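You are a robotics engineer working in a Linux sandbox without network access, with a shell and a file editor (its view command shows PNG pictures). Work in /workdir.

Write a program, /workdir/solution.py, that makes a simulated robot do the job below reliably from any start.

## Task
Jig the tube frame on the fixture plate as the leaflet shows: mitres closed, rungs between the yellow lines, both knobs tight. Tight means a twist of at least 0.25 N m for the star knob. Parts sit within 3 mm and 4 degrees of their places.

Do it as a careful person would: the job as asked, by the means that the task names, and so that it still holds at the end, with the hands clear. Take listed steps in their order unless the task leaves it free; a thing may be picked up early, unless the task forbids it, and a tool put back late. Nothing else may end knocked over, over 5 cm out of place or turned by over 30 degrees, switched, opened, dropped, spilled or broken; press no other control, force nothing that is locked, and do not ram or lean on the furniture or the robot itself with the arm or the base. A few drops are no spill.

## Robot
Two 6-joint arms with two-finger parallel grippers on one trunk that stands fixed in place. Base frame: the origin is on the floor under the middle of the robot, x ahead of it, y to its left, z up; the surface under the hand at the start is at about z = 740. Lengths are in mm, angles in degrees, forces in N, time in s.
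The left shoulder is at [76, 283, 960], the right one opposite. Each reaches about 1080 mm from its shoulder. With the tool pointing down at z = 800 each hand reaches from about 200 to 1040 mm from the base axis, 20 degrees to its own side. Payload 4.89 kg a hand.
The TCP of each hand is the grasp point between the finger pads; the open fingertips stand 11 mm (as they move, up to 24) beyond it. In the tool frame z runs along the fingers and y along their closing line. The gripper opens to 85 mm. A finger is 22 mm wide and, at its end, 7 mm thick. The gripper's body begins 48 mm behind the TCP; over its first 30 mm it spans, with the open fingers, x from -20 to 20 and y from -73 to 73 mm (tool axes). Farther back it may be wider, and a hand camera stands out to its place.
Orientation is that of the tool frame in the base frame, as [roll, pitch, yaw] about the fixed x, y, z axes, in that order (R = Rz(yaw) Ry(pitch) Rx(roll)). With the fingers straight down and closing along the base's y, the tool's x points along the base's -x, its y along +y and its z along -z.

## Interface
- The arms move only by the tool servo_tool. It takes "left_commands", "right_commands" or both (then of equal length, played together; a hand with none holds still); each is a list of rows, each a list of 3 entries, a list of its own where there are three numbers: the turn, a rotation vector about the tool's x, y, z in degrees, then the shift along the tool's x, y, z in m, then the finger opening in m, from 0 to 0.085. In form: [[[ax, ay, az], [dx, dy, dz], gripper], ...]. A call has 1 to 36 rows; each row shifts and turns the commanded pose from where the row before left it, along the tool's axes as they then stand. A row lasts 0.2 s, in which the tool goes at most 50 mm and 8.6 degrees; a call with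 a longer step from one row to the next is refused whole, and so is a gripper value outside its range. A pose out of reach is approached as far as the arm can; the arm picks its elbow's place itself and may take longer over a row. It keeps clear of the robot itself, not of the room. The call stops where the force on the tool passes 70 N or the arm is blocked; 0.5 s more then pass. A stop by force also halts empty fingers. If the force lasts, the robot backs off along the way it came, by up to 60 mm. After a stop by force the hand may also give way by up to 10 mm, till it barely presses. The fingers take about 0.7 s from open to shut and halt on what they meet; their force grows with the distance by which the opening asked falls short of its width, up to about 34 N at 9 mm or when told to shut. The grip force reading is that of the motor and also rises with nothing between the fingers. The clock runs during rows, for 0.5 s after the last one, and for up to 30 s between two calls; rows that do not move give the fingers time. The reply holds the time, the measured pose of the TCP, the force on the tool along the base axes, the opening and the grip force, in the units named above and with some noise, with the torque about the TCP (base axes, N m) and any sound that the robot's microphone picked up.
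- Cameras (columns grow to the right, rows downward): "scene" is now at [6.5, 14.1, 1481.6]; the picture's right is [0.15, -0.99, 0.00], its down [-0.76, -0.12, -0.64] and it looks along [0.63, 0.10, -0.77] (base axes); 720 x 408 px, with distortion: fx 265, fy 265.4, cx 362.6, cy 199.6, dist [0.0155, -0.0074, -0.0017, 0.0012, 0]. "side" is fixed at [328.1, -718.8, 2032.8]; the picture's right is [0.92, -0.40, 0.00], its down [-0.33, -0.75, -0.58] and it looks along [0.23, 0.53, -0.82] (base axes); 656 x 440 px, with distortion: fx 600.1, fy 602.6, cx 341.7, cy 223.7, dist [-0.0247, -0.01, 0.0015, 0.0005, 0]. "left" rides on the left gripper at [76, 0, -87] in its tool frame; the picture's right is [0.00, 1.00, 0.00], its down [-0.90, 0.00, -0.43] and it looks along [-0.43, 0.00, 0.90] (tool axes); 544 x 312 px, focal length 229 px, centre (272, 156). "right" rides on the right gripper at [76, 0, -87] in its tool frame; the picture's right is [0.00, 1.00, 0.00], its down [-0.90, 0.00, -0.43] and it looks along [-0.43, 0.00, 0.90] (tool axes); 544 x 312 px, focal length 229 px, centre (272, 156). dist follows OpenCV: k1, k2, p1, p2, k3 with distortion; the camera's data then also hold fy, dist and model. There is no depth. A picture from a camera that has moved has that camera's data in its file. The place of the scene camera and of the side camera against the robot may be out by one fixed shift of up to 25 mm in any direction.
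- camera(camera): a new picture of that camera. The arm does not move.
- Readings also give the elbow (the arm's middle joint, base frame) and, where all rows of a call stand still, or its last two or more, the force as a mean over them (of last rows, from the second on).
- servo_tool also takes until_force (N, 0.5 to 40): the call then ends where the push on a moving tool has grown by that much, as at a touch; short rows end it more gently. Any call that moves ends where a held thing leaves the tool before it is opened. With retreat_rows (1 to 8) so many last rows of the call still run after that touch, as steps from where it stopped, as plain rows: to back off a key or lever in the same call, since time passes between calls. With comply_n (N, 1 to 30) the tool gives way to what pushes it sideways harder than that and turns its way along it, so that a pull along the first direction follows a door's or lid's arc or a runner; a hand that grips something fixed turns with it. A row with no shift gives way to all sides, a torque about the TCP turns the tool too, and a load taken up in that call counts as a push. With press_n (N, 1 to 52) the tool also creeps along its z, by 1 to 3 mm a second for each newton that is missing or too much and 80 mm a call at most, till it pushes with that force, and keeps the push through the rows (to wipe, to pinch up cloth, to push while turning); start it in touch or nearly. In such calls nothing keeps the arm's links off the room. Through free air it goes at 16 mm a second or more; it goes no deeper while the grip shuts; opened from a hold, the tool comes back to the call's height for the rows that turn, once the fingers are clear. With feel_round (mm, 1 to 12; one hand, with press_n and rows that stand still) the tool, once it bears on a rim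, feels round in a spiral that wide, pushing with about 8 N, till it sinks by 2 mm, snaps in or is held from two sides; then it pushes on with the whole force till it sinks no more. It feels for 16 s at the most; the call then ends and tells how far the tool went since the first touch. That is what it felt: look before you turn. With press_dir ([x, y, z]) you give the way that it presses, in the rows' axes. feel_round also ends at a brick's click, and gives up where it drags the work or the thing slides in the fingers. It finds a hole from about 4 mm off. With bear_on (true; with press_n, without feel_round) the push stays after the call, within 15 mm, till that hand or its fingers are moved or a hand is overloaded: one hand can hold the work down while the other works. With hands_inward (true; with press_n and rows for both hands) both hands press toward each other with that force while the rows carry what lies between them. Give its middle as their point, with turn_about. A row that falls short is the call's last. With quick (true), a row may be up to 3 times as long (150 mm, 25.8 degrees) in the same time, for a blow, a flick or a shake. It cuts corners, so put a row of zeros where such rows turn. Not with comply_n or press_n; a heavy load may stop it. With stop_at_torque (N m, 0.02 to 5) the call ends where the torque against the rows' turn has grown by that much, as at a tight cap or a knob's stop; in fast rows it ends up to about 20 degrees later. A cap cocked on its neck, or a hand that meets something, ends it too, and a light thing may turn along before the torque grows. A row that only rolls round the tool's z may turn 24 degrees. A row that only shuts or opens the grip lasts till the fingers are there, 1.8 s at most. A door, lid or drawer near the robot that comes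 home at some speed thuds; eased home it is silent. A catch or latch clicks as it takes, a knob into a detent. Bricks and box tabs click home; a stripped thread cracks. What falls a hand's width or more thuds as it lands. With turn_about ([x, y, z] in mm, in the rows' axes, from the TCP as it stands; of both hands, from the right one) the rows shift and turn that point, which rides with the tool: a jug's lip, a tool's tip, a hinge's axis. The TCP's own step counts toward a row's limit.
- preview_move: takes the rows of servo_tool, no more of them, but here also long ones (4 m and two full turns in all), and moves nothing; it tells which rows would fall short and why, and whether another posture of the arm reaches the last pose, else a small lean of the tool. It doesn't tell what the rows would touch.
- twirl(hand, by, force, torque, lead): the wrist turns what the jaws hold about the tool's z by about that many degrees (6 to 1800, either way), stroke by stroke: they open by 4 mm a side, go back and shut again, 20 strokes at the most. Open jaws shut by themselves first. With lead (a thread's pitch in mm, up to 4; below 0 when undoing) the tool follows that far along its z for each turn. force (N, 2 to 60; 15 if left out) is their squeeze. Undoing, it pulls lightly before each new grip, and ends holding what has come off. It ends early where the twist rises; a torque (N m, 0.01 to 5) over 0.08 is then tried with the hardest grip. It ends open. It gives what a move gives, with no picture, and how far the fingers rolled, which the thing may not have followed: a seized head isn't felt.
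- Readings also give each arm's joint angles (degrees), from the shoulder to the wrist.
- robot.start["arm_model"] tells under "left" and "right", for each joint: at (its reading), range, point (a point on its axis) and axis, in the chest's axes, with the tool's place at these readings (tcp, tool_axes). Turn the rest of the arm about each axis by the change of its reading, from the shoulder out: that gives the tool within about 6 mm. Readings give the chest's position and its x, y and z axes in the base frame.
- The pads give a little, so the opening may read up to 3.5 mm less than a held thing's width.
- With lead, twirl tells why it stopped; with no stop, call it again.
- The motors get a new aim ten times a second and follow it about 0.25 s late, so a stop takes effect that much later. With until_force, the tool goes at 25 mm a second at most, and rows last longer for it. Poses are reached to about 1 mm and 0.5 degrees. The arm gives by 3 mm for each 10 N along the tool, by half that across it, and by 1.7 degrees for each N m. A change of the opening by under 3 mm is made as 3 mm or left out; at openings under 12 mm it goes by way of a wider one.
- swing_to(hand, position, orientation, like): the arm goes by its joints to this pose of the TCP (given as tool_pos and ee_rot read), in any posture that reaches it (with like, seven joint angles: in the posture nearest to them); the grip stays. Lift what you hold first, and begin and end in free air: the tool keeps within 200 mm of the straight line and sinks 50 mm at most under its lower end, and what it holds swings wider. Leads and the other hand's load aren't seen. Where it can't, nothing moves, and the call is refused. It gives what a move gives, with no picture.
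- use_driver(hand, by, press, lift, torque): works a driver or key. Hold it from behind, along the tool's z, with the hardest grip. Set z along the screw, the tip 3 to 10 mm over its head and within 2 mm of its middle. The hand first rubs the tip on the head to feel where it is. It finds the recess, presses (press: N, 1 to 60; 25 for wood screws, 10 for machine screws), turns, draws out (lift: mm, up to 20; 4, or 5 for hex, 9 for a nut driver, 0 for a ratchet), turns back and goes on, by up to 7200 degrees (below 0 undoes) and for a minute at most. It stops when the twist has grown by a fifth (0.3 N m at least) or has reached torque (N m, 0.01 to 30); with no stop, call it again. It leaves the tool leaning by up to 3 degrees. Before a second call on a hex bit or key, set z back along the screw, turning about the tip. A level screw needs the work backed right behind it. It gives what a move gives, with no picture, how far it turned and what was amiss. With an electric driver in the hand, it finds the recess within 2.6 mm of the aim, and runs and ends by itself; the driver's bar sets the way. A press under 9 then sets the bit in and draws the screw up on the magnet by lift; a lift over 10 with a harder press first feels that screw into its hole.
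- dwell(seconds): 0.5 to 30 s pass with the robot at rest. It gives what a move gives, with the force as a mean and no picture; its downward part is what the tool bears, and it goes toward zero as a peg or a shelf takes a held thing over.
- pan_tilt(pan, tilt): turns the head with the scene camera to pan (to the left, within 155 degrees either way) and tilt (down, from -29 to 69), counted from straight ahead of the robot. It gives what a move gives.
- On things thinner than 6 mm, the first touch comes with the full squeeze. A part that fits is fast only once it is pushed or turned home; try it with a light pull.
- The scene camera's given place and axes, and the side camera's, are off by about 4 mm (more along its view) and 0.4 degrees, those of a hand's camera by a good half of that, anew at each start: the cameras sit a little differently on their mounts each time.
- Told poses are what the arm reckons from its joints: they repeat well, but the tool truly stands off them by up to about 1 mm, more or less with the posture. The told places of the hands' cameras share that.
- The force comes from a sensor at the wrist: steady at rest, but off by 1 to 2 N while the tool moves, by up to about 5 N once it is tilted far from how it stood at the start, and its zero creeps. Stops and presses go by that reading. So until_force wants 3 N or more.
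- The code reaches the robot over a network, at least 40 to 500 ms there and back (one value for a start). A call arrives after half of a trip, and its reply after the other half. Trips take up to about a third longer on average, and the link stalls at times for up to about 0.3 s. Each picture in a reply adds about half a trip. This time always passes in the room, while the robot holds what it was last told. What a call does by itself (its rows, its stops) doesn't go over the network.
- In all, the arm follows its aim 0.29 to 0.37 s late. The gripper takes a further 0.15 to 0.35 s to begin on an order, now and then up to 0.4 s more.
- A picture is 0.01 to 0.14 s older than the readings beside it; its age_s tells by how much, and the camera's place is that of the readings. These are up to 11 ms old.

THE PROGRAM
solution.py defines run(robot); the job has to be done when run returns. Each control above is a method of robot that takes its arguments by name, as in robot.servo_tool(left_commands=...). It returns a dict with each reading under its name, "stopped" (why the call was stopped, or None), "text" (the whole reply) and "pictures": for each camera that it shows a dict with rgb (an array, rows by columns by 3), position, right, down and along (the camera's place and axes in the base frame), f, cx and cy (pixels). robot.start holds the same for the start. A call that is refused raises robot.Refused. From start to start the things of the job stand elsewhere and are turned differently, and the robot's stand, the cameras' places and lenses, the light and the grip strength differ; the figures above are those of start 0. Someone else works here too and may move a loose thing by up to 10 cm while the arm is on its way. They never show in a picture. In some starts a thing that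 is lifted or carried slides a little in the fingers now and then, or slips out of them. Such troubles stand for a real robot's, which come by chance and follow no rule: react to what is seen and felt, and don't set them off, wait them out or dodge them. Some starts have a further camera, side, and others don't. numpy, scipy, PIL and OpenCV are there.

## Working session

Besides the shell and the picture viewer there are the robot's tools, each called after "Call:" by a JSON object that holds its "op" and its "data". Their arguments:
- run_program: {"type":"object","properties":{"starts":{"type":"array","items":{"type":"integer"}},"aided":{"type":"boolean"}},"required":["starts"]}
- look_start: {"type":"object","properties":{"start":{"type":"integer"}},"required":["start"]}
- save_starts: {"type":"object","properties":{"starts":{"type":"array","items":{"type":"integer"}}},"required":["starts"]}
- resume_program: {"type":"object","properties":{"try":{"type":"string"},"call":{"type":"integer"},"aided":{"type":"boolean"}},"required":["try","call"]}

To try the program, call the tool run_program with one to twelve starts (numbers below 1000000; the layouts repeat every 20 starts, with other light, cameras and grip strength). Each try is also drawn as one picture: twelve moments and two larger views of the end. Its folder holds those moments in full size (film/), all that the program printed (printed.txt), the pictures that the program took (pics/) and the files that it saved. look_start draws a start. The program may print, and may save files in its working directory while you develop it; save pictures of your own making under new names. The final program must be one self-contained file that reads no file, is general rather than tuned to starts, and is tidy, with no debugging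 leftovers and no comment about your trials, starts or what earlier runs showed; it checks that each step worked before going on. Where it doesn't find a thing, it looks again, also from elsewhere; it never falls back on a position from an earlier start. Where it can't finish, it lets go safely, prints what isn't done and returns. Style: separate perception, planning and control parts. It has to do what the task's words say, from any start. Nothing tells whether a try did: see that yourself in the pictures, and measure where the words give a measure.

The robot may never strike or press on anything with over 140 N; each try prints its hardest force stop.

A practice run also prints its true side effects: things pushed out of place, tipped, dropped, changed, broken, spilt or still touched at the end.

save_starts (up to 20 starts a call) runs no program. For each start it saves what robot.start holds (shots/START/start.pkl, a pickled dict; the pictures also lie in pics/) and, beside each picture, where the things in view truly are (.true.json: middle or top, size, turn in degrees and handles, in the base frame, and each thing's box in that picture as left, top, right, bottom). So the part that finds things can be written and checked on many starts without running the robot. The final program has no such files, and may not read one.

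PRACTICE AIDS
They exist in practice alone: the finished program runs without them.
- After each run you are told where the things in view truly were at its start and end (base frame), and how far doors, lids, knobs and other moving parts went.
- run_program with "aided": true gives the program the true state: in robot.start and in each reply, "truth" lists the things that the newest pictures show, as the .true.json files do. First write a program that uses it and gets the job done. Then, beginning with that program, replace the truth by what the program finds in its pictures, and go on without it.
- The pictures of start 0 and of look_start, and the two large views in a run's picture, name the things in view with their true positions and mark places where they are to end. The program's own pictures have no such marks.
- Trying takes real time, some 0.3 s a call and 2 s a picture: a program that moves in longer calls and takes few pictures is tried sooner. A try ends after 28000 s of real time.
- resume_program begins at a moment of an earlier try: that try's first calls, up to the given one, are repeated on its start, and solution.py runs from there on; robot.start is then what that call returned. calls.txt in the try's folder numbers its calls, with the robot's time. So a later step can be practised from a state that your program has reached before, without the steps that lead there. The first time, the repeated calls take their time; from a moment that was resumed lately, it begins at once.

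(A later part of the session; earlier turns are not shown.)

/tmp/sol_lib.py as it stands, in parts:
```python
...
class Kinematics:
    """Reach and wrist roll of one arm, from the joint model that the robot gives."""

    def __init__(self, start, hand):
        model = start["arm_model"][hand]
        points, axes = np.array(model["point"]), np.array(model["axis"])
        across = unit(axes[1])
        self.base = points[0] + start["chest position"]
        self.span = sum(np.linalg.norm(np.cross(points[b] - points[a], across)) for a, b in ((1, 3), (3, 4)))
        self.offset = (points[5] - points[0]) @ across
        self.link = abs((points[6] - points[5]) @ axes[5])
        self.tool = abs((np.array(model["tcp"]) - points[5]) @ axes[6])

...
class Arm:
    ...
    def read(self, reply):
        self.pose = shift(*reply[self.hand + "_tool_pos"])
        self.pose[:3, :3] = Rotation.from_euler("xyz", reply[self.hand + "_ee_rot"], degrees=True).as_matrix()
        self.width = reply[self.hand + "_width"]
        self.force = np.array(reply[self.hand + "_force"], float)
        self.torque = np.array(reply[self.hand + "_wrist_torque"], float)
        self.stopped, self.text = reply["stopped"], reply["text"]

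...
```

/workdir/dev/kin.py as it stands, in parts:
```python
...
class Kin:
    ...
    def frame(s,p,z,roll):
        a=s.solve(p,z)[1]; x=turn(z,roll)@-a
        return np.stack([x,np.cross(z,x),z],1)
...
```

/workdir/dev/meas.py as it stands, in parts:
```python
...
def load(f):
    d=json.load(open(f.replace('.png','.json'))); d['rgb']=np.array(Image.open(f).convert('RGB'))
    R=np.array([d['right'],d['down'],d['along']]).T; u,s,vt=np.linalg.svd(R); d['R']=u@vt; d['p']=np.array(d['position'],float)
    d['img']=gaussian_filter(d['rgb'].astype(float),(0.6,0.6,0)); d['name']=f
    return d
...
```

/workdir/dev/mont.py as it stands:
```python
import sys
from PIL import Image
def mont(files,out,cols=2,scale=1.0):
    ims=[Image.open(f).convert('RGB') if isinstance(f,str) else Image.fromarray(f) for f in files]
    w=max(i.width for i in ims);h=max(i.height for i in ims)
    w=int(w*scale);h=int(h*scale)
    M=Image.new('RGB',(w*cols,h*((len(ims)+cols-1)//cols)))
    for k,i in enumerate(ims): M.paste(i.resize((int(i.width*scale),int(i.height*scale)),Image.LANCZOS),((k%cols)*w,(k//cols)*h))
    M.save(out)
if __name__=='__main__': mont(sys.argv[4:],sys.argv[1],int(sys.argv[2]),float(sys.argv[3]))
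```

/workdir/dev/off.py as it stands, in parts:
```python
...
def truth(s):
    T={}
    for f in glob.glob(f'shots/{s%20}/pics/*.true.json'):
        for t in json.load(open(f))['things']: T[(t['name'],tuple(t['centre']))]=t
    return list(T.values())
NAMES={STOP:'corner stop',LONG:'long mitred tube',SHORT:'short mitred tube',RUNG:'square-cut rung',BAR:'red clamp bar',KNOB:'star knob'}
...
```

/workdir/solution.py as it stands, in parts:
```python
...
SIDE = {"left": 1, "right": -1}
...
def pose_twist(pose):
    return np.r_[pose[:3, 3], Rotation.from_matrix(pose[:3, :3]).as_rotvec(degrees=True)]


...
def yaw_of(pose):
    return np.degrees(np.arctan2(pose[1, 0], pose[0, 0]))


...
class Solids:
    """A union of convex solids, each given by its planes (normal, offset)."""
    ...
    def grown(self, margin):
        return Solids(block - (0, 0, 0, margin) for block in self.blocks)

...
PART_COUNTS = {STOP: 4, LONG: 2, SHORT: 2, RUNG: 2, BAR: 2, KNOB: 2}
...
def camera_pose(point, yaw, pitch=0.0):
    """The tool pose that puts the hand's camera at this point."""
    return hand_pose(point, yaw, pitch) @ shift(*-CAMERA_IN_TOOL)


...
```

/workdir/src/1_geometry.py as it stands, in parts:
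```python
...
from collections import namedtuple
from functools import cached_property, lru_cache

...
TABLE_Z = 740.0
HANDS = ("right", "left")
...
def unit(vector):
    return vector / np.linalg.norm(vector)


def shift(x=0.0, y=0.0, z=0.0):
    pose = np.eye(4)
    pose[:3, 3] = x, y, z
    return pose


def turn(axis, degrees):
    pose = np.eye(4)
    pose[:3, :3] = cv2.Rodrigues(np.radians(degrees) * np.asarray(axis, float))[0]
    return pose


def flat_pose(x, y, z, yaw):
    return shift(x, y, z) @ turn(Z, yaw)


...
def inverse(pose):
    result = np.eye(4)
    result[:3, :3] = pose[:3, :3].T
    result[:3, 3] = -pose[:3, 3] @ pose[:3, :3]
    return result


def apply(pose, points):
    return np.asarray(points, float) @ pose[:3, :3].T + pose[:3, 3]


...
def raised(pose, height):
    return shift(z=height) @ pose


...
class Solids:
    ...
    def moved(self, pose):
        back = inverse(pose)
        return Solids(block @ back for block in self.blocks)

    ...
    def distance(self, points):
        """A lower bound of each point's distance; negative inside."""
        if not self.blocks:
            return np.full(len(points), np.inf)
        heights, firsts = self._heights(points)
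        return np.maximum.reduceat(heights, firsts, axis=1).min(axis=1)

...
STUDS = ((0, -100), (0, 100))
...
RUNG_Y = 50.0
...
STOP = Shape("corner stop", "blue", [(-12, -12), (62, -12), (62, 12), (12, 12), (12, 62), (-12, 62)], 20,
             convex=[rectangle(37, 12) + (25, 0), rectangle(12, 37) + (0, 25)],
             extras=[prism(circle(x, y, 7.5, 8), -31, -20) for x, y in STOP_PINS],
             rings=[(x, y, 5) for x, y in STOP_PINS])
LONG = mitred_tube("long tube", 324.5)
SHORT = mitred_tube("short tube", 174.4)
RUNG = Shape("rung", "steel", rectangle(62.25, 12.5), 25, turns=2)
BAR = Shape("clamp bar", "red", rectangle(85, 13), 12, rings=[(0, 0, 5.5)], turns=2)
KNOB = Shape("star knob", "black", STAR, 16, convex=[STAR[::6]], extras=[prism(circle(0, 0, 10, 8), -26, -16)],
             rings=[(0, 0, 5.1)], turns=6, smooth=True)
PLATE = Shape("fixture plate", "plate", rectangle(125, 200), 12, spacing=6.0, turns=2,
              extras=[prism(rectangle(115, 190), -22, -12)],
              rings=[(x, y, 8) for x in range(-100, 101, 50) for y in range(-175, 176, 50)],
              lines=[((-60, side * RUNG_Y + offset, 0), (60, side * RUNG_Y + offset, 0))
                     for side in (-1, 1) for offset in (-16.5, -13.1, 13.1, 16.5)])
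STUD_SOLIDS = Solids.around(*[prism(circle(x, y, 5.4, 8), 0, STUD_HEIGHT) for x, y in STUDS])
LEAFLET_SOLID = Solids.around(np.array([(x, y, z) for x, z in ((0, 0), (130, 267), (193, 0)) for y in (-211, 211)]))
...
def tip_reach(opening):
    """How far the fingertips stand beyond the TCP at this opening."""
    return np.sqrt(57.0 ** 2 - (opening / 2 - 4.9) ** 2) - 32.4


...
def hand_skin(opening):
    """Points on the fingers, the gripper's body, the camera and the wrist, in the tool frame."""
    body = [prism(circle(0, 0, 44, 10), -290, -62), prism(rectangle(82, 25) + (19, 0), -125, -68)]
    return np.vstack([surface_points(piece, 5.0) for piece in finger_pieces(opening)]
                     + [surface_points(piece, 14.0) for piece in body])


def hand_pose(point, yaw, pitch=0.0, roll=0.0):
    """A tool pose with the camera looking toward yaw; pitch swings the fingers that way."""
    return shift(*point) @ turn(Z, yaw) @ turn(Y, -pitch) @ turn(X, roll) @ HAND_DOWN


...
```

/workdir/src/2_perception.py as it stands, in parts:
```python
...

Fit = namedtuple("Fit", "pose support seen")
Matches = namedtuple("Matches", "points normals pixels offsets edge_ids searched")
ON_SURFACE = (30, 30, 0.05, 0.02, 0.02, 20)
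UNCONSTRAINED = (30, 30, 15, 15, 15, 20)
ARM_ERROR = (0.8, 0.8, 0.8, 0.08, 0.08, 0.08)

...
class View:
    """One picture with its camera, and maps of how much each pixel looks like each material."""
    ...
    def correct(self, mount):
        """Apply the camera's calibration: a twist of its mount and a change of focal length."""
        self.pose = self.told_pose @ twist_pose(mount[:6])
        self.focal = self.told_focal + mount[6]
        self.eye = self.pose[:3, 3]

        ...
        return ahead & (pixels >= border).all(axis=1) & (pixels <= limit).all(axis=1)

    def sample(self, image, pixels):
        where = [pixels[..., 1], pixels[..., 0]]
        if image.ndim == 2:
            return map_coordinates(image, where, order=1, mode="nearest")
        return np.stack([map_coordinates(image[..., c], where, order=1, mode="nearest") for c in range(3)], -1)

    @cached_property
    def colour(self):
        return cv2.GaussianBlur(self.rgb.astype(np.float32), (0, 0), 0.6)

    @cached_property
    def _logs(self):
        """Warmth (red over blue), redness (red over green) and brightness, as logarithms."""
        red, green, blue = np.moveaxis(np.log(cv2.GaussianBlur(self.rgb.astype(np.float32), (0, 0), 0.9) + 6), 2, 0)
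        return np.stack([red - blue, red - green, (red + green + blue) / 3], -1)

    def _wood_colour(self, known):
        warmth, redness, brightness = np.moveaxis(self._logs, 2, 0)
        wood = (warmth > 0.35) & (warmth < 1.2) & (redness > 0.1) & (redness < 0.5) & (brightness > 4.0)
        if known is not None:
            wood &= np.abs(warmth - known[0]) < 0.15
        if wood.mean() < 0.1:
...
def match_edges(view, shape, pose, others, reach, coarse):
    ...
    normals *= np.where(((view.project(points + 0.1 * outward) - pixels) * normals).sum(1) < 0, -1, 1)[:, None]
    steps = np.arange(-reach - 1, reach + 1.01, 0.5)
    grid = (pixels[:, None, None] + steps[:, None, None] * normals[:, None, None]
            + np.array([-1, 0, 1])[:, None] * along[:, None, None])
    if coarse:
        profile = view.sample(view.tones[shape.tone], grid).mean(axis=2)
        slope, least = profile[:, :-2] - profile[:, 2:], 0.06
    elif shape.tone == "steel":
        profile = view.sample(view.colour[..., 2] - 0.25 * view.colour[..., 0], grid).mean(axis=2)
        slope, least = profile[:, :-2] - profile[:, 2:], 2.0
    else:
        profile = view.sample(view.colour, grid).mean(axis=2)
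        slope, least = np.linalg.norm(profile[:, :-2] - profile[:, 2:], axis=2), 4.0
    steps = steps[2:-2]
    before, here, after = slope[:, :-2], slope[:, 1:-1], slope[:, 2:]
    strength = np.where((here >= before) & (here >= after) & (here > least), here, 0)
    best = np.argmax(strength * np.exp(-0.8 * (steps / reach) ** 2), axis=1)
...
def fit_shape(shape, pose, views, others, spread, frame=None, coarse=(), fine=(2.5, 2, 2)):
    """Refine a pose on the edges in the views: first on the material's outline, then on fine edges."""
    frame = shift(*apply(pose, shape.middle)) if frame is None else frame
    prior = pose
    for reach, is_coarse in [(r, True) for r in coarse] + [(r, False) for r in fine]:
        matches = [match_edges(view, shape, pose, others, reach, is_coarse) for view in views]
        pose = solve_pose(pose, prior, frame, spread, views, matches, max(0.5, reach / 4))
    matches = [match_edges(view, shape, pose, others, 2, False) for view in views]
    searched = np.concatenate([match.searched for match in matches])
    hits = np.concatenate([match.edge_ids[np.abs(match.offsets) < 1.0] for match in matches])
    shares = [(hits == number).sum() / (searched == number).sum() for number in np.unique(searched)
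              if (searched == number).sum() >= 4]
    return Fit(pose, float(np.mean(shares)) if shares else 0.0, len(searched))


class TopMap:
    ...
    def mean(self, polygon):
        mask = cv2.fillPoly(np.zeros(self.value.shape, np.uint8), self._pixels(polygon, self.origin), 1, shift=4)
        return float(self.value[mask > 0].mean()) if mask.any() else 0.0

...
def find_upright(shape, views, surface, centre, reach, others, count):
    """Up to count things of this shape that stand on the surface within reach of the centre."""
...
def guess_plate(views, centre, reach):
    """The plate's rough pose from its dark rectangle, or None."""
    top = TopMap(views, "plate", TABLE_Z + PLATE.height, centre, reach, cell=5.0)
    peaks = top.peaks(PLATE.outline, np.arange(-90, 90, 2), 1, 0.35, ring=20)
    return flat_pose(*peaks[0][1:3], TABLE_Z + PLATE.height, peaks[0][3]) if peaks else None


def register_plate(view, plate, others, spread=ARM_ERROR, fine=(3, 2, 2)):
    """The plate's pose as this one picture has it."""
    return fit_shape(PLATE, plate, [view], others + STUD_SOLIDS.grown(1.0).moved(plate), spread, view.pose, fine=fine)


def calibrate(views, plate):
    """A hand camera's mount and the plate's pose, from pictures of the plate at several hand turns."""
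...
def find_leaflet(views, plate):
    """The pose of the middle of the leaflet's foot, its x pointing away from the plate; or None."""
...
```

```bash
cd /workdir && cat > src/3_planning.py <<'E'
# =============================================================================
# Planning: reach, clearance, grasps and routes
# =============================================================================

Place = namedtuple("Place", "name shape pose entry")
Grip = namedtuple("Grip", "width depth seating other")
Grasp = namedtuple("Grasp", "tool held opening cost seats")
Leg = namedtuple("Leg", "part hand grasp target place cost")

# In the leaflet's order. Poses are in the plate's frame; entry is how far the part sinks into its fit.
PLACES = [
    Place("near right corner stop", STOP, flat_pose(-100, -175, 20, 0), 11),
    Place("far right corner stop", STOP, flat_pose(100, -175, 20, 90), 11),
    Place("near left corner stop", STOP, flat_pose(-100, 175, 20, 270), 11),
    Place("far left corner stop", STOP, flat_pose(100, 175, 20, 180), 11),
    Place("far long tube", LONG, flat_pose(75, 0, 25, -90), 20),
    Place("near long tube", LONG, flat_pose(-75, 0, 25, 90), 20),
    Place("right short tube", SHORT, flat_pose(0, -150, 25, 180), 25),
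    Place("left short tube", SHORT, flat_pose(0, 150, 25, 0), 25),
    Place("right rung", RUNG, flat_pose(0, -RUNG_Y, 25, 0), 25),
    Place("left rung", RUNG, flat_pose(0, RUNG_Y, 25, 0), 25),
    Place("right clamp bar", BAR, flat_pose(*STUDS[0], 37, 0), 22),
    Place("left clamp bar", BAR, flat_pose(*STUDS[1], 37, 0), 22),
    Place("right star knob", KNOB, flat_pose(*STUDS[0], 63, 0), 10),
    Place("left star knob", KNOB, flat_pose(*STUDS[1], 63, 0), 10)]


def from_either_end(*offsets):
    return [(sign * offset, 0, yaw) for offset in offsets for sign, yaw in ((-1, 0), (1, 180))]


# Holds are (x, y, yaw) on the part, best first. From a seating hold the camera sees the part's end or holes.
GRIPS = {
    STOP: Grip(24, 17, [(28, 0, 0), (0, 28, 90), (34, 0, 0), (0, 34, 90)],
               [(30, 0, 180), (0, 30, 270), (42, 0, 0), (0, 42, 90), (42, 0, 180), (0, 42, 270)]),
    LONG: Grip(25, 20, from_either_end(63), from_either_end(0, 30, -30, -60)),
    SHORT: Grip(25, 20, from_either_end(22), from_either_end(0, -22, 42, -42)),
    RUNG: Grip(25, 20, from_either_end(22, -20), from_either_end(0, 40, -40)),
    BAR: Grip(26, 10, from_either_end(5, 18), from_either_end(-15, 35, -35, 55)),
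    KNOB: Grip(35, 15, [(0, 0, yaw) for yaw in range(0, 360, 60)], [])}

LOOK_HEIGHT = 75.0
CARRY_GAP = 14.0


class Part:
    """A part as it was last seen, and the place that it is seated in, if any."""

    def __init__(self, shape, pose):
        self.shape, self.pose, self.place = shape, pose, None

    @property
    def middle(self):
        return apply(self.pose, self.shape.middle)

    @property
    def solids(self):
        return self.shape.solids.moved(self.pose)


class Bench:
    """What is known of the table: the plate, the leaflet and the parts."""

    def __init__(self, plate, leaflet):
        self.plate, self.parts = plate, []
        self.fixed = (PLATE.solids + STUD_SOLIDS).moved(plate) + LEAFLET_SOLID.moved(leaflet)

    def solids(self, without=None):
        return sum((part.solids for part in self.parts if part is not without), self.fixed)

    def clearance(self, points, without=None):
        """The least distance of the points from the things on the table."""
        low, high = points.min(axis=0), points.max(axis=0)
        least = self.fixed.distance(points).min()
        for part in self.parts:
            middle, reach = part.middle, part.shape.radius + 30
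            if part is not without and (middle > low - reach).all() and (middle < high + reach).all():
                near = points[np.abs(points[:, 2] - middle[2]) < reach]
                least = min(least, part.solids.distance(near).min(initial=np.inf))
        return least

    def loose(self, shape):
        return [part for part in self.parts if part.shape is shape and part.place is None]

    def seated(self, place):
        return next((part for part in self.parts if part.place is place), None)


class Kinematics:
    """Reach and wrist roll of one arm, from the joint model that the robot gives."""

    def __init__(self, start, hand):
        model = start["arm_model"][hand]
        points, axes = np.array(model["point"]), np.array(model["axis"])
        across = unit(axes[1])
        self.base = points[0] + start["chest position"]
        self.span = sum(np.linalg.norm(np.cross(points[b] - points[a], across)) for a, b in ((1, 3), (3, 4)))
        self.offset = (points[5] - points[0]) @ across
        self.link = abs((points[6] - points[5]) @ axes[5])
        self.tool = abs((np.array(model["tcp"]) - points[5]) @ axes[6])

    def stretch_and_roll(self, pose):
        """The distance from shoulder to wrist, and the angle of the last joint."""
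        wrist = pose[:3, 3] - self.tool * pose[:3, 2] - self.base
        bearing = np.arctan2(wrist[1], wrist[0]) - np.arcsin(np.clip(self.offset / np.hypot(*wrist[:2]), -1, 1))
        across = np.array([-np.sin(bearing), np.cos(bearing), 0])
        axis = unit(np.cross(pose[:3, 2], across))
        return (np.linalg.norm(wrist - self.link * axis - self.offset * across),
                np.degrees(np.arctan2(axis @ pose[:3, 1], -axis @ pose[:3, 0])))

    def slack(self, pose):
        """How far the pose is from the arm's limits, in mm of stretch; negative out of reach."""
        stretch, roll = self.stretch_and_roll(pose)
        return min(stretch - 230, self.span - 7 - stretch, 2 * (170 - abs(roll)))

    def within_reach(self, pose):
        """The pose, drawn toward the shoulder as far as that is needed."""
        while self.stretch_and_roll(pose)[0] > self.span - 12:
            pose = shift(*(5 * unit((self.base - pose[:3, 3]) * (1, 1, 0.2)))) @ pose
        return pose

    def line(self, start, goal, step, angle=8.2):
        """Poses on a straight line that swing about the vertical the way the wrist allows."""
        change = goal[:3, :3] @ start[:3, :3].T
        swing = np.degrees(np.arctan2(change[1, 0] - change[0, 1], change[0, 0] + change[1, 1]))
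        lean = Rotation.from_matrix(turn(Z, -swing)[:3, :3] @ change).as_rotvec(degrees=True)
        travel = goal[:3, 3] - start[:3, 3]

        def at(share):
            pose = turn(Z, share * swing) @ turn(lean, share) @ start
            pose[:3, 3] = start[:3, 3] + share * travel
            return pose

        rolls = [self.stretch_and_roll(at(share))[1] for share in np.linspace(0, 1, 5)]
        if np.abs(np.diff(rolls)).max() > 180:
            swing -= np.copysign(360, swing)
        count = int(max(np.linalg.norm(travel) / step, np.hypot(swing, np.linalg.norm(lean)) / angle)) + 1
        return [at(share) for share in np.arange(1, count + 1) / count]


@lru_cache(maxsize=None)
def grasps_of(shape):
    """The ways to grip a part, cheapest first. Poses are the tool's in the part's frame."""
    grip, grasps = GRIPS[shape], []
    for rank, (x, y, yaw) in enumerate(grip.seating + grip.other):
        for pitch in (0, 8, -8, 16, 24, 32, 40):
            depth = grip.depth - 11 * abs(np.sin(np.radians(pitch)))
            lead = 0.35 * depth * np.tan(np.radians(pitch))
            tip = apply(flat_pose(x, y, -depth, yaw), (lead, 0, 0))
            held = hand_pose(tip, yaw, pitch) @ shift(z=-tip_reach(grip.width))
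            own = shape.solids.distance(apply(held, hand_skin(grip.width + 8))).min()
            if own < 2.5:
                continue
            seats = rank < len(grip.seating) and abs(pitch) <= (0 if shape is KNOB else 24)
            for roll in (0, 5, -5, 10, -10) if shape is BAR else (0,):
                lift = 22 * abs(np.sin(np.radians(roll)))
                tool = hand_pose(tip + lift * Z, yaw, pitch, roll) @ shift(z=-tip_reach(grip.width))
                for spare, price in ((18, 0), (12, 1), (7, 3)):
                    cost = (0 if shape is KNOB else rank // 2) + abs(pitch) / 5 + abs(roll) / 2 + price
                    grasps.append(Grasp(tool, held, grip.width + spare, cost, seats))
    return sorted(grasps, key=lambda grasp: grasp.cost)


class Planner:
    """Chooses parts, hands, grasps and routes."""

    def __init__(self, bench, kinematics):
        self.bench, self.kinematics = bench, kinematics

    def strain(self, hand, tool):
        """A price for working near the arm's limits; None where the tool can't come down on this pose."""
        slack = min(self.kinematics[hand].slack(pose) for pose in (tool, raised(tool, LOOK_HEIGHT)))
        return None if slack < 0 else 3 * np.exp(-slack / 15)

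    def has_room(self, tool, openings, part, margin):
        points = np.vstack([apply(tool, hand_skin(opening)) for opening in openings])
        return points[:, 2].min() > TABLE_Z + 0.8 and self.bench.clearance(points, part) > margin

    def picks(self, part, pose, seating=False):
        """Each (cost, hand, grasp) that can take the part at this pose, with one opening for each hold."""
        width, taken = GRIPS[part.shape].width, set()
        for grasp in grasps_of(part.shape):
            tool = pose @ grasp.tool
            if id(grasp.tool) in taken or (seating and not grasp.seats):
                continue
            strains = {hand: self.strain(hand, tool) for hand in HANDS}
            if any(strain is not None for strain in strains.values()):
                if self.has_room(tool, (grasp.opening, width), part, 3.0):
                    taken.add(id(grasp.tool))
                    for hand, strain in strains.items():
                        if strain is not None:
                            yield grasp.cost + strain, hand, grasp

    def put_cost(self, part, hand, grasp, target):
        tool = target @ grasp.held
        strain = self.strain(hand, tool)
        if strain is not None and self.has_room(tool, (GRIPS[part.shape].width + 8,), part, 1.5):
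            return strain
        return None

    def targets(self, place):
        return [self.bench.plate @ place.pose @ turn(Z, 360 * k / place.shape.turns) for k in range(place.shape.turns)]

    def direct(self, part, pose, place):
        """The best leg that takes the part from this pose to its place, or None."""
        best = None
        for cost, hand, grasp in self.picks(part, pose, seating=True):
            if best and grasp.cost >= best.cost:
                break
            for target in self.targets(place):
                extra = self.put_cost(part, hand, grasp, target)
                if extra is not None and (best is None or cost + extra < best.cost):
                    best = Leg(part, hand, grasp, target, place, cost + extra)
        return best

    def free_spots(self, part):
        """Poses for the part on the free table before the plate, nearest to the middle first."""
        shape = part.shape
        for x, y in ((-215, 0), (-215, -90), (-215, 90), (-215, -180), (-215, 180), (-215, -270), (-215, 270)):
            middle = apply(self.bench.plate, (x, 0, 0)) * (1, 0, 0) + (0, y, TABLE_Z + shape.height)
            for yaw in np.arange(0, 360 / shape.turns, 30):
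                pose = flat_pose(*middle, yaw) @ shift(*-shape.middle[:2])
                if self.bench.clearance(apply(pose, shape.skin), part) > 22:
                    yield pose

    def staged(self, part, place):
        """The best leg that sets the part down where a second leg can take it to its place, or None."""
        picks, best, tried = sorted(self.picks(part, part.pose), key=lambda pick: pick[0]), None, 0
        for spot in self.free_spots(part) if picks else ():
            onward = self.direct(part, spot, place)
            for cost, hand, grasp in picks if onward else ():
                if best and cost + onward.cost >= best.cost:
                    break
                extra = self.put_cost(part, hand, grasp, spot)
                if extra is not None and (best is None or cost + extra + onward.cost < best.cost):
                    best = Leg(part, hand, grasp, spot, None, cost + extra + onward.cost)
            tried += best is not None
            if tried > 8:
                break
        return best

    def next_leg(self, place):
        """The next transfer toward filling the place, or None where no loose part can be gripped."""
        parts = self.bench.loose(place.shape)
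        for plan in (lambda part: self.direct(part, part.pose, place), lambda part: self.staged(part, place)):
            legs = [leg for leg in map(plan, parts) if leg]
            if legs:
                return min(legs, key=lambda leg: leg.cost)
        return None

    def route(self, hand, start, goal, opening, part=None, in_hand=None):
        """Waypoints that go up, across and down as low as is clear; None where there is no way."""
        kinematics = self.kinematics[hand]
        points = hand_skin(round(opening))
        if part is not None:
            points = np.vstack([points, apply(in_hand, part.shape.skin)])
        lowest = [apply(pose, points)[:, 2].min() for pose in (start, goal)]
        for floor, detour in product(TABLE_Z + np.array([45, 62, 84, 104, 150]), (0, 90, 200)):
            ends = [kinematics.within_reach(raised(pose, max(0, floor - low))) for pose, low in zip((start, goal), lowest)]
            drawn = [shift(*(detour * unit((kinematics.base - pose[:3, 3]) * (1, 1, 0)))) @ pose for pose in ends]
            corners = [ends[0], *drawn, ends[1]] if detour else ends
            poses = [pose for a, b in zip(corners, corners[1:]) for pose in kinematics.line(a, b, 20)]
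            if all(kinematics.slack(pose) > -4 and self.bench.clearance(apply(pose, points), part) > CARRY_GAP
                   for pose in poses):
                return corners + [goal]
        return None
E
sed -i 's/^from functools import cached_property, lru_cache/from functools import cached_property, lru_cache\nfrom itertools import product/' src/1_geometry.py
cat > dev/t3.py <<'E'
from off import *
def bench_of(s):
    T=truth(s); st=pickle.load(open(f'shots/{s}/start.pkl','rb'))
    g=guess_plate([View(st['pictures']['scene'])],(700,0),500)
    bars=[t['centre'] for t in T if t['name']=='red clamp bar']
    P={0:(675,50),1:(775,50),2:(675,100),3:(775,50),4:(675,-100),5:(675,100),6:(725,-50),7:(675,-100),8:(725,50),9:(675,0),10:(725,100),11:(675,50),12:(725,-50),13:(725,0),14:(675,100),15:(775,50),16:(775,0),17:(675,0),18:(675,0),19:(725,-50)}[s]
    plate=flat_pose(*P,762,0); b=Bench(plate,flat_pose(P[0]+max(211,max([x[0] for x in bars if abs(x[1])<300])-P[0]+40),P[1]-30,740,0))
    for sh,nm in NAMES.items():
        for t in T:
            if t['name']==nm: b.parts.append(Part(sh,flat_pose(*t['centre'][:2],740+sh.height,t['yaw']+180)@shift(*-sh.middle[:2])))
    return b,{h:Kinematics(st,h) for h in HANDS},g
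def desc(leg):
    g=leg.grasp; z=g.tool[:3,2]; h=g.held
    return '%s%s c%.1f o%d t%d'%(leg.hand[0],'' if leg.place else '>S',leg.cost,g.opening-GRIPS[leg.part.shape].width,np.degrees(np.arccos(-z[2])))
if __name__=='__main__':
  for s in map(int,sys.argv[1:]):
    b,K,g=bench_of(s); pl=Planner(b,K); t=time.time(); out=[]
    for place in PLACES:
        for _ in range(3):
            leg=pl.next_leg(place)
            if leg is None: out.append('NONE '+place.name); break
            r=pl.route(leg.hand,leg.part.pose@leg.grasp.held,raised(leg.target@leg.grasp.held,(leg.place.entry+16) if leg.place else 12),GRIPS[place.shape].width,leg.part,inverse(leg.grasp.held))
            out.append(place.shape.name.split()[-1][:4]+':'+desc(leg)+(' NOROUTE' if r is None else ' det' if len(r)>3 else '')); leg.part.pose=leg.target; leg.part.place=leg.place
            if leg.place: break
    print(s,(g[:2,3]-b.plate[:2,3]).round(),round(time.time()-t,1),' | '.join(out),flush=True)
E
python3 dev/t3.py 0 1 2 3 15 16
```

```text
0 [10.  0.] 2.4 stop:r c0.0 o18 t0 | stop:r c0.0 o18 t0 | stop:l c0.0 o18 t0 | stop:l c3.9 o18 t7 | tube:l c0.0 o18 t0 | tube:l c1.0 o12 t0 | tube:l c0.0 o18 t0 | tube:l c2.3 o18 t0 det | rung:l c0.0 o18 t0 det | rung:l c0.0 o18 t0 | bar:l c0.0 o18 t0 | bar:r c0.2 o18 t0 | knob:r c0.0 o18 t0 det | knob:r c0.1 o18 t0 det
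1 [-10.   0.] 6.2 stop:r c0.0 o18 t0 det | stop:r c0.4 o18 t0 | stop:l c0.1 o18 t0 det | stop:r>S c0.1 o18 t0 det | stop:l c0.1 o18 t0 det | tube:l c2.1 o18 t0 | tube:l c0.0 o18 t0 det | tube:l c0.2 o18 t0 | tube:l c1.6 o18 t0 det | rung:l c0.0 o18 t0 det | rung:l c0.8 o18 t0 | bar:l c6.1 o18 t10 | bar:r>S c12.7 o12 t12 | bar:l c0.0 o18 t0 det | knob:r c0.0 o18 t0 det | knob:r>S c2.5 o18 t7 det | knob:l c0.0 o18 t0 det
2 [10.  5.] 2.5 stop:r c0.0 o18 t0 | stop:r c0.0 o18 t0 | stop:l c0.0 o18 t0 | stop:l c0.3 o18 t0 det | tube:l c0.0 o18 t0 | tube:l c0.0 o18 t0 det | tube:l c0.0 o18 t0 | tube:l>S c0.0 o18 t0 det | tube:l c0.0 o18 t0 det | rung:l c0.0 o18 t0 det | rung:l c0.0 o18 t0 | bar:l c0.0 o18 t0 | bar:r c0.7 o18 t0 | knob:r c0.0 o18 t0 det | knob:r c0.7 o18 t0 det
3 [15.  5.] 3.8 stop:r c0.0 o18 t0 | stop:r c0.4 o18 t0 | stop:r c0.3 o18 t0 det | stop:r>S c0.1 o18 t0 | stop:l c0.1 o18 t0 det | tube:l c2.1 o18 t0 | tube:l c3.0 o7 t0 det | tube:l c0.2 o18 t0 | tube:l c0.9 o18 t0 det | rung:l c0.0 o18 t0 det | rung:l c0.0 o18 t0 | bar:l c5.4 o18 t7 det | bar:l c11.4 o12 t24 | knob:r c0.0 o18 t0 det | knob:r>S c2.1 o18 t7 det | knob:l c0.0 o18 t0 det
15 [10.  0.] 3.8 stop:r c0.0 o18 t0 | stop:r c0.6 o18 t0 | stop:r c2.3 o18 t7 det | stop:r>S c9.6 o18 t24 | stop:l c0.1 o18 t0 det | tube:l c2.1 o18 t0 | tube:l c1.0 o12 t0 det | tube:l c0.2 o18 t0 | tube:l>S c0.0 o18 t0 det | tube:l c0.0 o18 t0 det | rung:l c0.0 o18 t0 det | rung:l c0.0 o18 t0 | bar:r c6.1 o12 t15 | NONE left clamp bar | knob:r c0.0 o18 t0 det | knob:r>S c0.3 o18 t0 det | knob:l c0.0 o18 t0 det
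16 [40. 20.] 2.6 stop:r c0.0 o18 t0 | stop:r c0.1 o18 t0 | stop:r c0.0 o18 t0 det | stop:r>S c0.1 o18 t0 det | stop:l c0.1 o18 t0 det | tube:r c5.2 o12 t15 | tube:l c0.0 o18 t0 det | tube:l c1.7 o18 t0 | tube:l c2.7 o18 t0 det | rung:l c0.0 o18 t0 det | rung:l c0.2 o18 t0 | bar:r c6.4 o18 t9 | bar:l c7.0 o18 t10 | knob:r c2.1 o18 t0 det | NONE left star knob
```

```bash
cd /workdir && python3 - <<'E'
p='src/3_planning.py'; s=open(p).read()
s=s.replace("for floor, detour in product(TABLE_Z + np.array([45, 62, 84, 104, 150]), (0, 90, 200)):","for detour, floor in product((0, 90, 200), TABLE_Z + np.array([45, 64, 86, 104])):")
open(p,'w').write(s)
p='dev/t3.py'; s=open(p).read()
s=s.replace("    for sh,nm in NAMES.items():","    F=pickle.load(open('dev/found.pkl','rb'))\n    if s in F: b=Bench(*F[s][:2])\n    for sh,nm in NAMES.items():")
open(p,'w').write(s)
E
python3 dev/t3.py 4 5 6 7 8 9 10 11 12 13 14 15 16 17 18 19 | sed 's/ o18//g; s/ t0//g'
```

```text
4 [10. -5.] 1.7 stop:r c0.0 | stop:r c0.0 | stop:r c0.0 | stop:r c0.1 | tube:r c0.1 | tube:l c1.0 o12 | tube:r c0.5 | tube:l c0.8 | rung:l c0.0 | rung:l c0.0 | bar:r c0.0 | bar:l c1.0 | knob:r c0.0 | knob:r c3.0 o7
5 [-10.  -5.] 1.4 stop:r c0.0 | stop:r c0.1 | stop:l c0.0 | NONE far left corner stop | tube:l c0.0 | tube:l c3.0 o7 | tube:l c0.0 | tube:l c0.1 | rung:l c0.0 | rung:l c0.0 | bar:l c0.0 | bar:r c0.7 | knob:r c0.0 | knob:r c0.6
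6 [15. -5.] 1.5 stop:r c0.0 | stop:r c0.0 | stop:r c0.0 | stop:r c2.4 t7 | tube:r c2.4 o12 | tube:l c2.5 | tube:l c1.2 | tube:l c0.0 | rung:l c0.0 | rung:l c0.6 | bar:r c2.2 o12 | bar:l c4.0 t4 | knob:r c0.0 | knob:r c0.1
7 [10. -0.] 1.4 stop:r c0.0 | stop:r c0.0 | stop:r c0.0 | stop:r c1.5 det | tube:r c0.0 | tube:l c0.0 | tube:r c0.3 | tube:l c0.8 | rung:l c0.0 | rung:l c0.0 | bar:r c1.6 t7 | bar:l c2.7 t7 | knob:r c0.0 | knob:r c0.0
8 [ 5. -5.] 3.4 stop:r c0.0 | stop:r c0.0 | stop:r c0.0 | stop:r>S c0.0 | stop:l c0.0 | tube:l c0.1 | tube:l c1.0 o12 | tube:l c0.0 | tube:l>S c0.0 | tube:l c0.0 | rung:l c0.0 | rung:l c0.2 | bar:l c0.4 | bar:r c3.5 | knob:r c0.0 | knob:r>S c2.0 t7 | knob:l c0.0
9 [ 10. -10.] 2.2 stop:r c0.0 | stop:r c0.0 | stop:r c0.0 | stop:l c0.0 | tube:l c0.0 | tube:l>S c8.6 o7 t7 | tube:r c0.0 | tube:l c0.0 | tube:l c2.2 | rung:l c0.0 | rung:l c0.0 | bar:l c0.3 | bar:r c1.0 | knob:r c0.0 | knob:r c0.0
10 [25.  5.] 2.0 stop:r c0.0 | stop:r c0.1 | stop:l c0.0 | stop:l c1.9 t7 | tube:l c1.0 o12 | tube:l c0.0 | tube:l c0.0 | tube:l c0.0 | rung:l c0.0 | rung:l c0.0 | bar:l c0.1 | bar:l c4.1 t15 | knob:r c0.1 | knob:r>S c2.0 t7 | knob:l c0.0
11 [-5. -5.] 1.9 stop:r c0.0 | stop:r c0.0 | stop:r c0.1 | stop:r>S c3.7 t7 | stop:l c0.0 | tube:l c0.0 | tube:l c0.0 | tube:l c0.0 | tube:l c0.7 | rung:l c0.0 | rung:l c0.0 | bar:l c0.1 | bar:r c1.1 o12 | knob:r c0.0 | knob:r c0.1
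12 [0. 0.] 2.9 stop:r c0.0 | stop:r c0.0 | stop:r c0.0 | stop:r c2.4 t7 | tube:r c0.7 | tube:l c1.0 o12 | tube:l c1.3 | tube:l c1.6 | rung:l c0.0 | rung:l c0.0 | bar:r c0.2 | bar:l c6.9 t16 | knob:r c0.0 | knob:r>S c4.0 t15 | knob:l c0.0
13 [-35.   0.] 9.5 stop:r c0.0 | stop:r c0.0 | stop:r c0.0 | stop:r>S c0.1 | stop:l c0.0 | tube:l c1.7 o12 | tube:l c0.0 | tube:l c0.1 | tube:l c2.6 | rung:l c0.0 | rung:l c0.0 | bar:r c10.8 o7 t10 | bar:l>S c11.3 o7 t4 | bar:l c0.0 | knob:r c0.0 | knob:r c0.1
14 [ 0. 10.] 1.6 stop:r c0.0 | stop:r c0.1 | stop:r c0.1 | stop:r>S c0.0 | stop:l c0.0 | tube:l c0.0 | tube:l c0.0 | tube:l c0.0 | tube:l c0.1 | rung:l c0.0 | rung:l c0.0 | bar:l c0.0 | bar:r c0.8 | knob:r c0.0 | knob:r c0.6
15 [11.  0.] 3.1 stop:r c0.0 | stop:r c0.6 | stop:r c2.3 t7 | stop:r>S c6.1 t24 | stop:l c0.0 | tube:l c2.0 | tube:l c1.0 o12 | tube:l c0.2 | tube:l>S c0.0 | tube:l c0.0 | rung:l c0.0 | rung:l c0.0 | bar:r c6.1 o12 t15 | NONE left clamp bar | knob:r c0.0 | knob:r>S c0.3 | knob:l c0.0
16 [40. 20.] 3.2 stop:r c0.0 | stop:r c0.1 | stop:r c0.0 | stop:r>S c0.1 | stop:l c0.1 | tube:r c5.2 o12 t15 | tube:l c0.0 | tube:l c1.6 | tube:l c2.7 | rung:l c0.0 | rung:l c0.2 | bar:r c6.4 t9 | bar:l c7.0 t10 | knob:r c2.1 | knob:r>S c6.1 t24 | knob:l c0.0
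17 [ 26. -10.] 1.2 stop:r c0.0 | stop:r c0.0 | stop:r c0.0 | stop:r c3.0 t7 | tube:l c0.0 | tube:l c0.0 | tube:l c0.0 | tube:l c1.7 | rung:l c0.0 | rung:l c0.0 | bar:l c0.0 | bar:r c0.0 | knob:r c0.0 | knob:r c0.0
18 [ 0. -5.] 1.2 stop:r c0.0 | stop:r c0.0 | stop:l c0.0 | stop:r c2.5 t7 | tube:l c0.0 | tube:l c0.0 | tube:l c0.0 | tube:l c2.4 | rung:l c0.0 | rung:l c0.0 | bar:r c0.0 | bar:l c0.1 | knob:r c0.0 | knob:r c0.0
19 [ 0. 15.] 1.3 stop:r c0.0 | stop:r c0.0 | stop:r c0.1 | stop:r c7.4 t7 det | tube:r c0.0 | tube:l c0.0 | tube:l c1.2 | tube:l c0.0 | rung:l c0.0 | rung:l c0.0 | bar:r c0.4 | bar:l c2.5 t7 | knob:r c0.0 | knob:r c0.2
```

```bash
cd /workdir && python3 - <<'E'
p='src/3_planning.py'; s=open(p).read()
s=s.replace("for roll in (0, 5, -5, 10, -10) if shape is BAR else (0,):","for roll in (0, 5, -5, 10, -10):")
s=s.replace("cost = (0 if shape is KNOB else rank // 2) + abs(pitch) / 5 + abs(roll) / 2 + price","cost = rank // 2 * (shape is not KNOB) + abs(pitch) / 5 + abs(roll) * 6 / grip.width * grip.depth / 5 + price")
s=s.replace("abs(roll) * 6 / grip.width * grip.depth / 5","abs(roll) * grip.depth / 20")
s=s.replace("grasps.append(Grasp(tool, held, grip.width + spare, cost, seats))","grasps.append(Grasp(tool, held, grip.width + spare, cost, seats and (not roll or shape is BAR)))")
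open(p,'w').write(s)
p='src/2_perception.py'; s=open(p).read()
s=s.replace("profile = view.sample(view.colour[..., 2] - 0.25 * view.colour[..., 0], grid).mean(axis=2)","profile = view.sample(view.paleness, grid).mean(axis=2)")
s=s.replace('''    @cached_property
    def _logs(self):''','''    @cached_property
    def paleness(self):
        """High on bare steel, lower on wood, paint and the plate."""
        red, blue = self.colour[..., 0], self.colour[..., 2]
        return np.minimum(red, blue) - 0.25 * red

    @cached_property
    def _logs(self):''')
s=s.replace('Fit = namedtuple("Fit", "pose support seen")','Fit = namedtuple("Fit", "pose support weakest seen")')
s=s.replace("return Fit(pose, float(np.mean(shares)) if shares else 0.0, len(searched))","return Fit(pose, float(np.mean(shares or [0])), min(shares or [0]), len(searched))")
s=s.replace("ARM_ERROR = (","IN_FINGERS = (4, 0.4, 4, 0.5, 4, 0.5)\nARM_ERROR = (")
s+='''

def fit_held(shape, in_hand, view):
    """The held part's pose in this picture; it may have slid or swung between the pads."""
    return fit_shape(shape, view.tool @ in_hand, [view], Solids(), IN_FINGERS, view.tool @ shift(z=14),
                     coarse=(10, 5), fine=(3, 2, 2))
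'''
open(p,'w').write(s)
E
cat > src/4_control.py <<'E'
# =============================================================================
# Control: one arm with its gripper and camera
# =============================================================================

MAX_ROWS = 36
FULL_OPENING = 85.0


class Trouble(Exception):
    """A step didn't work out; the job looks again and tries anew."""


class Arm:
    """Moves one arm by absolute poses and keeps its latest readings."""

    def __init__(self, robot, hand):
        self.robot, self.hand = robot, hand
        self.kinematics = Kinematics(robot.start, hand)
        self.mount, self.wood = np.zeros(7), None
        self.opening = FULL_OPENING
        self.read(robot.start)
        self.command = self.pose

    def read(self, reply):
        self.pose = shift(*reply[self.hand + "_tool_pos"])
        self.pose[:3, :3] = Rotation.from_euler("xyz", reply[self.hand + "_ee_rot"], degrees=True).as_matrix()
        self.width = reply[self.hand + "_width"]
        self.force = np.array(reply[self.hand + "_force"], float)
        self.torque = np.array(reply[self.hand + "_wrist_torque"], float)
        self.stopped, self.text = reply["stopped"], reply["text"]

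    def play(self, poses, **options):
        """Send one row for each pose. Returns whether all of them ran."""
        for first in range(0, len(poses), MAX_ROWS):
            rows = []
            for pose in poses[first:first + MAX_ROWS]:
                twist = pose_twist(inverse(self.command) @ pose).round(5)
                rows.append([twist[3:].tolist(), (twist[:3] / 1000).tolist(), self.opening / 1000])
                self.command = pose
            self.read(self.robot.servo_tool(**{self.hand + "_commands": rows}, **options))
            if self.stopped:
                self.command = self.pose
                return False
        return True

    def move(self, *goals, step=45.0, rest=0, **options):
        """Go through the goals on straight lines, then stand still for some rows."""
        poses = [self.command]
        for goal in goals:
            poses += self.kinematics.line(poses[-1], goal, step)
        return self.play(poses[1:] + poses[-1:] * rest, **options)

    def settle(self, goal):
        """Come down onto the goal in small steps that take out the error which the readings show."""
        self.move(raised(goal, 3), step=20, rest=1)
        errs = [pose_twist(inverse(raised(goal, 3)) @ self.pose)]  # DBG
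        for height in (2, 1, 0):
            self.move(raised(goal, height) @ inverse(self.pose) @ self.command, rest=1)
            errs.append(pose_twist(inverse(raised(goal, height)) @ self.pose))  # DBG
        print("    settle", *errs)  # DBG

    def push(self, offset, force, step=4.0):
        """Shift by the offset until the force is met. Returns whether it was met."""
        return not self.move(shift(*offset) @ self.command, step=step, until_force=force)

    def set_opening(self, opening):
        self.opening = opening
        return self.play([self.command])

    def twirl(self, **options):
        self.read(self.robot.twirl(hand=self.hand, **options))
        self.command, self.opening = self.pose, self.width

    def look(self):
        reply = self.robot.camera(camera=self.hand)
        if self.hand + "_tool_pos" in reply:
            self.read(reply)
        view = View(reply["pictures"][self.hand], self.pose, self.width, self.wood)
        view.correct(self.mount)
        self.wood = view.wood
        return view


E
cat > src/5_job.py <<'E'
# =============================================================================
# The job
# =============================================================================

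# Viewpoints of the left camera as (x, y, z, yaw, pitch) in the plate's frame; the right one's are mirrored.
PLATE_VIEWS = ((-60, 40, 310, 0, -8), (-40, 130, 220, -80, 0), (-190, 60, 170, 0, 15), (-60, -10, 230, 80, -15))
TABLE_VIEWS = ((110, 120, 300, 0, 0), (60, 330, 320, -90, -12), (40, 520, 320, -90, -12), (-170, 330, 320, 0, -12),
               (140, 380, 320, 0, -5))


class Job:
    def __init__(self, robot):
        self.robot = robot
        self.arms = {hand: Arm(robot, hand) for hand in HANDS}
        self.bench = self.planner = None

    def rest_pose(self, arm):
        return hand_pose((420, SIDE[arm.hand] * 480, 1050), 0)

    def park(self, arm):
        rest = self.rest_pose(arm)
        if np.linalg.norm(arm.pose[:3, 3] - rest[:3, 3]) > 10:
            arm.opening = FULL_OPENING
            if self.planner:
                self.travel(arm, rest)
            else:
                arm.move(rest)

    def use(self, hand):
        for arm in self.arms.values():
            if arm.hand != hand:
                self.park(arm)
        return self.arms[hand]

    def travel(self, arm, goal, part=None, in_hand=None):
        route = self.planner.route(arm.hand, arm.command, goal, arm.width if part else arm.opening, part, in_hand)
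        if route is None:
            raise Trouble("no free way")
        if not arm.move(*route, step=25 if part else 45, rest=1):
            raise Trouble(arm.stopped)

    def tour(self, arm, plate, viewpoints):
        views, side = [], SIDE[arm.hand]
        for x, y, z, yaw, pitch in viewpoints:
            pose = camera_pose(apply(plate, (x, side * y, z)), side * yaw, pitch)
            arm.move(arm.kinematics.within_reach(pose), rest=1)
            views.append(arm.look())
        return views

    def survey(self):
        for arm in self.arms.values():
            self.park(arm)
        plate = guess_plate([View(self.robot.camera(camera="scene")["pictures"]["scene"])], (700, 0), 500)
        views = []
        for hand in HANDS:
            arm = self.use(hand)
            first = self.tour(arm, plate, PLATE_VIEWS[:1])
            plate = guess_plate(first, plate[:3, 3], 330)
            plate = fit_shape(PLATE, plate, first, Solids(), (30, 30, 5, .5, .5, 10), coarse=(8, 4), fine=(5, 3, 2)).pose
            plate = flat_pose(*plate[:2, 3], TABLE_Z + PLATE.height, yaw_of(plate))
            first += self.tour(arm, plate, PLATE_VIEWS[1:])
            arm.mount, plate, spread = calibrate(first, plate)
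            print(hand, arm.mount, plate[:3, 3], round(spread, 2))  # DBG
            for view in first:
                view.correct(arm.mount)
            views += first + self.tour(arm, plate, TABLE_VIEWS)
        self.bench = Bench(plate, find_leaflet(views, plate))
        self.planner = Planner(self.bench, {hand: arm.kinematics for hand, arm in self.arms.items()})
        self.discover(views, apply(plate, (50, 0, 0)), 580)

    def discover(self, views, centre, reach):
        for shape, count in PART_COUNTS.items():
            missing = count - sum(part.shape is shape for part in self.bench.parts)
            if missing:
                fits = find_upright(shape, views, TABLE_Z, centre, reach, self.bench.solids(), missing)
                self.bench.parts += [Part(shape, fit.pose) for fit in fits]
                print("  found", shape.name, [(apply(f.pose, shape.middle)[:2].round(), round(f.support, 2)) for f in fits])  # DBG

    def confirm(self, part, view):
        fit = fit_shape(part.shape, part.pose, [view], self.bench.solids(part), ON_SURFACE, coarse=(6, 3))
        print("    confirm", pose_twist(inverse(part.pose) @ fit.pose)[[0, 1, 5]], "s%.2f w%.2f n%d" % fit[1:])  # DBG
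        if fit.support > 0.6:
            part.pose = fit.pose
            return True
        return False

    def take(self, arm, leg):
        part, grasp = leg.part, leg.grasp
        arm.opening = grasp.opening
        self.travel(arm, raised(part.pose @ grasp.tool, LOOK_HEIGHT))
        if not self.confirm(part, arm.look()):
            self.bench.parts.remove(part)
            arm.opening = FULL_OPENING
            arm.move(arm.kinematics.within_reach(raised(arm.command, 90)), rest=1)
            self.discover([arm.look()], part.middle, 130)
            raise Trouble("the part has moved")
        tool = part.pose @ grasp.tool
        arm.move(raised(tool, 32), rest=1)
        if not arm.move(tool @ inverse(arm.pose) @ arm.command, step=5, until_force=6):
            arm.move(raised(tool, LOOK_HEIGHT))
            raise Trouble("the fingers met something")
        arm.set_opening(0)
        print("    closed w%.1f" % arm.width, arm.force, arm.torque, pose_twist(inverse(tool) @ arm.pose))  # DBG
        if abs(arm.width - GRIPS[part.shape].width) > 4:
            arm.set_opening(grasp.opening)
            arm.move(raised(tool, LOOK_HEIGHT))
            raise Trouble("the grip missed")
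        in_hand = inverse(grasp.held)
        fit = fit_held(part.shape, in_hand, arm.look())  # DBG
        print("    held0", pose_twist(inverse(arm.pose) @ fit.pose @ grasp.held), "s%.2f w%.2f n%d" % fit[1:])  # DBG
        return in_hand

    def seat(self, arm, leg, in_hand):
        part, place = leg.part, leg.place
        ahead = unit(-(leg.target @ leg.grasp.held)[:3, 0] * (1, 1, 0)) * (35 if part.shape.tone == "steel" else 0)
        hover = shift(*ahead) @ raised(leg.target, place.entry + CARRY_GAP + 2)
        for attempt in range(3):
            self.travel(arm, hover @ inverse(in_hand), part, in_hand)
            view = arm.look()
            fit = fit_held(part.shape, in_hand, view)
            in_hand = inverse(view.tool) @ fit.pose
            others = sum((other.solids for other in self.bench.parts if other is not part), part.shape.solids.moved(fit.pose))
            plate = register_plate(view, self.bench.plate, others.grown(1.0))
            print("    held1", pose_twist(in_hand @ leg.grasp.held), "s%.2f w%.2f n%d" % fit[1:], "w%.1f" % arm.width, arm.force, arm.torque)  # DBG
            print("    plate", pose_twist(inverse(self.bench.plate) @ plate.pose), "s%.2f w%.2f n%d" % plate[1:])  # DBG
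            target = plate.pose @ inverse(self.bench.plate) @ leg.target
            tool = target @ inverse(in_hand)
            arm.move(raised(tool, place.entry + CARRY_GAP), step=20)
            arm.settle(raised(tool, place.entry + 3))
            arm.push((0, 0, -place.entry - 7), 5, step=2)
            gap = (arm.pose - tool)[2, 3]
            print("    stop gap %.1f" % gap, pose_twist(inverse(target) @ arm.pose @ in_hand), arm.force, arm.torque)  # DBG
            if gap < 2.5 or part.shape is KNOB:
                return
            arm.look()  # DBG
        raise Trouble("it doesn't go in")

    def screw(self, arm):
        for _ in range(3):
            arm.twirl(by=1800, lead=1.5, torque=0.4)
            print(arm.text)  # DBG
            if arm.stopped:
                break

    def transfer(self, leg):
        arm, part = self.use(leg.hand), leg.part
        in_hand = self.take(arm, leg)
        if leg.place:
            self.seat(arm, leg, in_hand)
            if part.shape is KNOB:
                self.screw(arm)
        else:
            tool = leg.target @ inverse(in_hand)
            self.travel(arm, raised(tool, 12), part, in_hand)
            arm.push((0, 0, -18), 5)
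        arm.set_opening(GRIPS[part.shape].width + 9)
        part.pose, part.place = leg.target, leg.place
        arm.move(arm.kinematics.within_reach(raised(arm.command, LOOK_HEIGHT)), rest=1)
        if leg.place:
            self.confirm(part, arm.look())

    def assemble(self):
        for place in PLACES:
            for _ in range(6):
                if self.bench.seated(place):
                    break
                leg = self.planner.next_leg(place)
                if leg is None:
                    raise Trouble("no plan for " + place.name)
                print("[%d] %s: %s %s cost %.1f" % (self.robot.n, place.name, leg.hand, "direct" if leg.place else "stage", leg.cost), leg.part.middle.round())  # DBG
                try:
                    self.transfer(leg)
                except Trouble as trouble:
                    print("  TROUBLE", trouble)
                    if self.arms[leg.hand].opening == 0:
                        raise


def run(robot):
    job = Job(robot)
    try:
        job.survey()
        job.assemble()
    except Trouble as trouble:
        print("Not done:", trouble)
        return
    for arm in job.arms.values():
        job.park(arm)
E
cat > build.sh <<'E'
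#!/bin/bash
# ./build.sh dev [extra] | ./build.sh final
cd /workdir
if [ "$1" = final ]; then cat src/[1-9]*.py | grep -v '# DBG$' > solution.py; else cat src/[1-9]*.py $2 dev/rec.py > solution.py; fi
python3 -m py_compile solution.py && wc -l solution.py
E
chmod +x build.sh; ./build.sh dev; python3 dev/t3.py 5 | sed 's/ o18//g; s/ t0//g'
```

```text
1164 solution.py
5 [-10.  -5.] 3.8 stop:r c0.0 | stop:r c0.1 | stop:l c0.0 | stop:r>S c7.2 t4 det | stop:l c0.0 | tube:l c0.0 | tube:l>S c3.0 | tube:r c0.0 | tube:l c0.0 | tube:l c0.1 | rung:l c0.0 | rung:l c0.0 | bar:l c0.0 | bar:r c0.7 | knob:r c0.0 | knob:r c0.6
```

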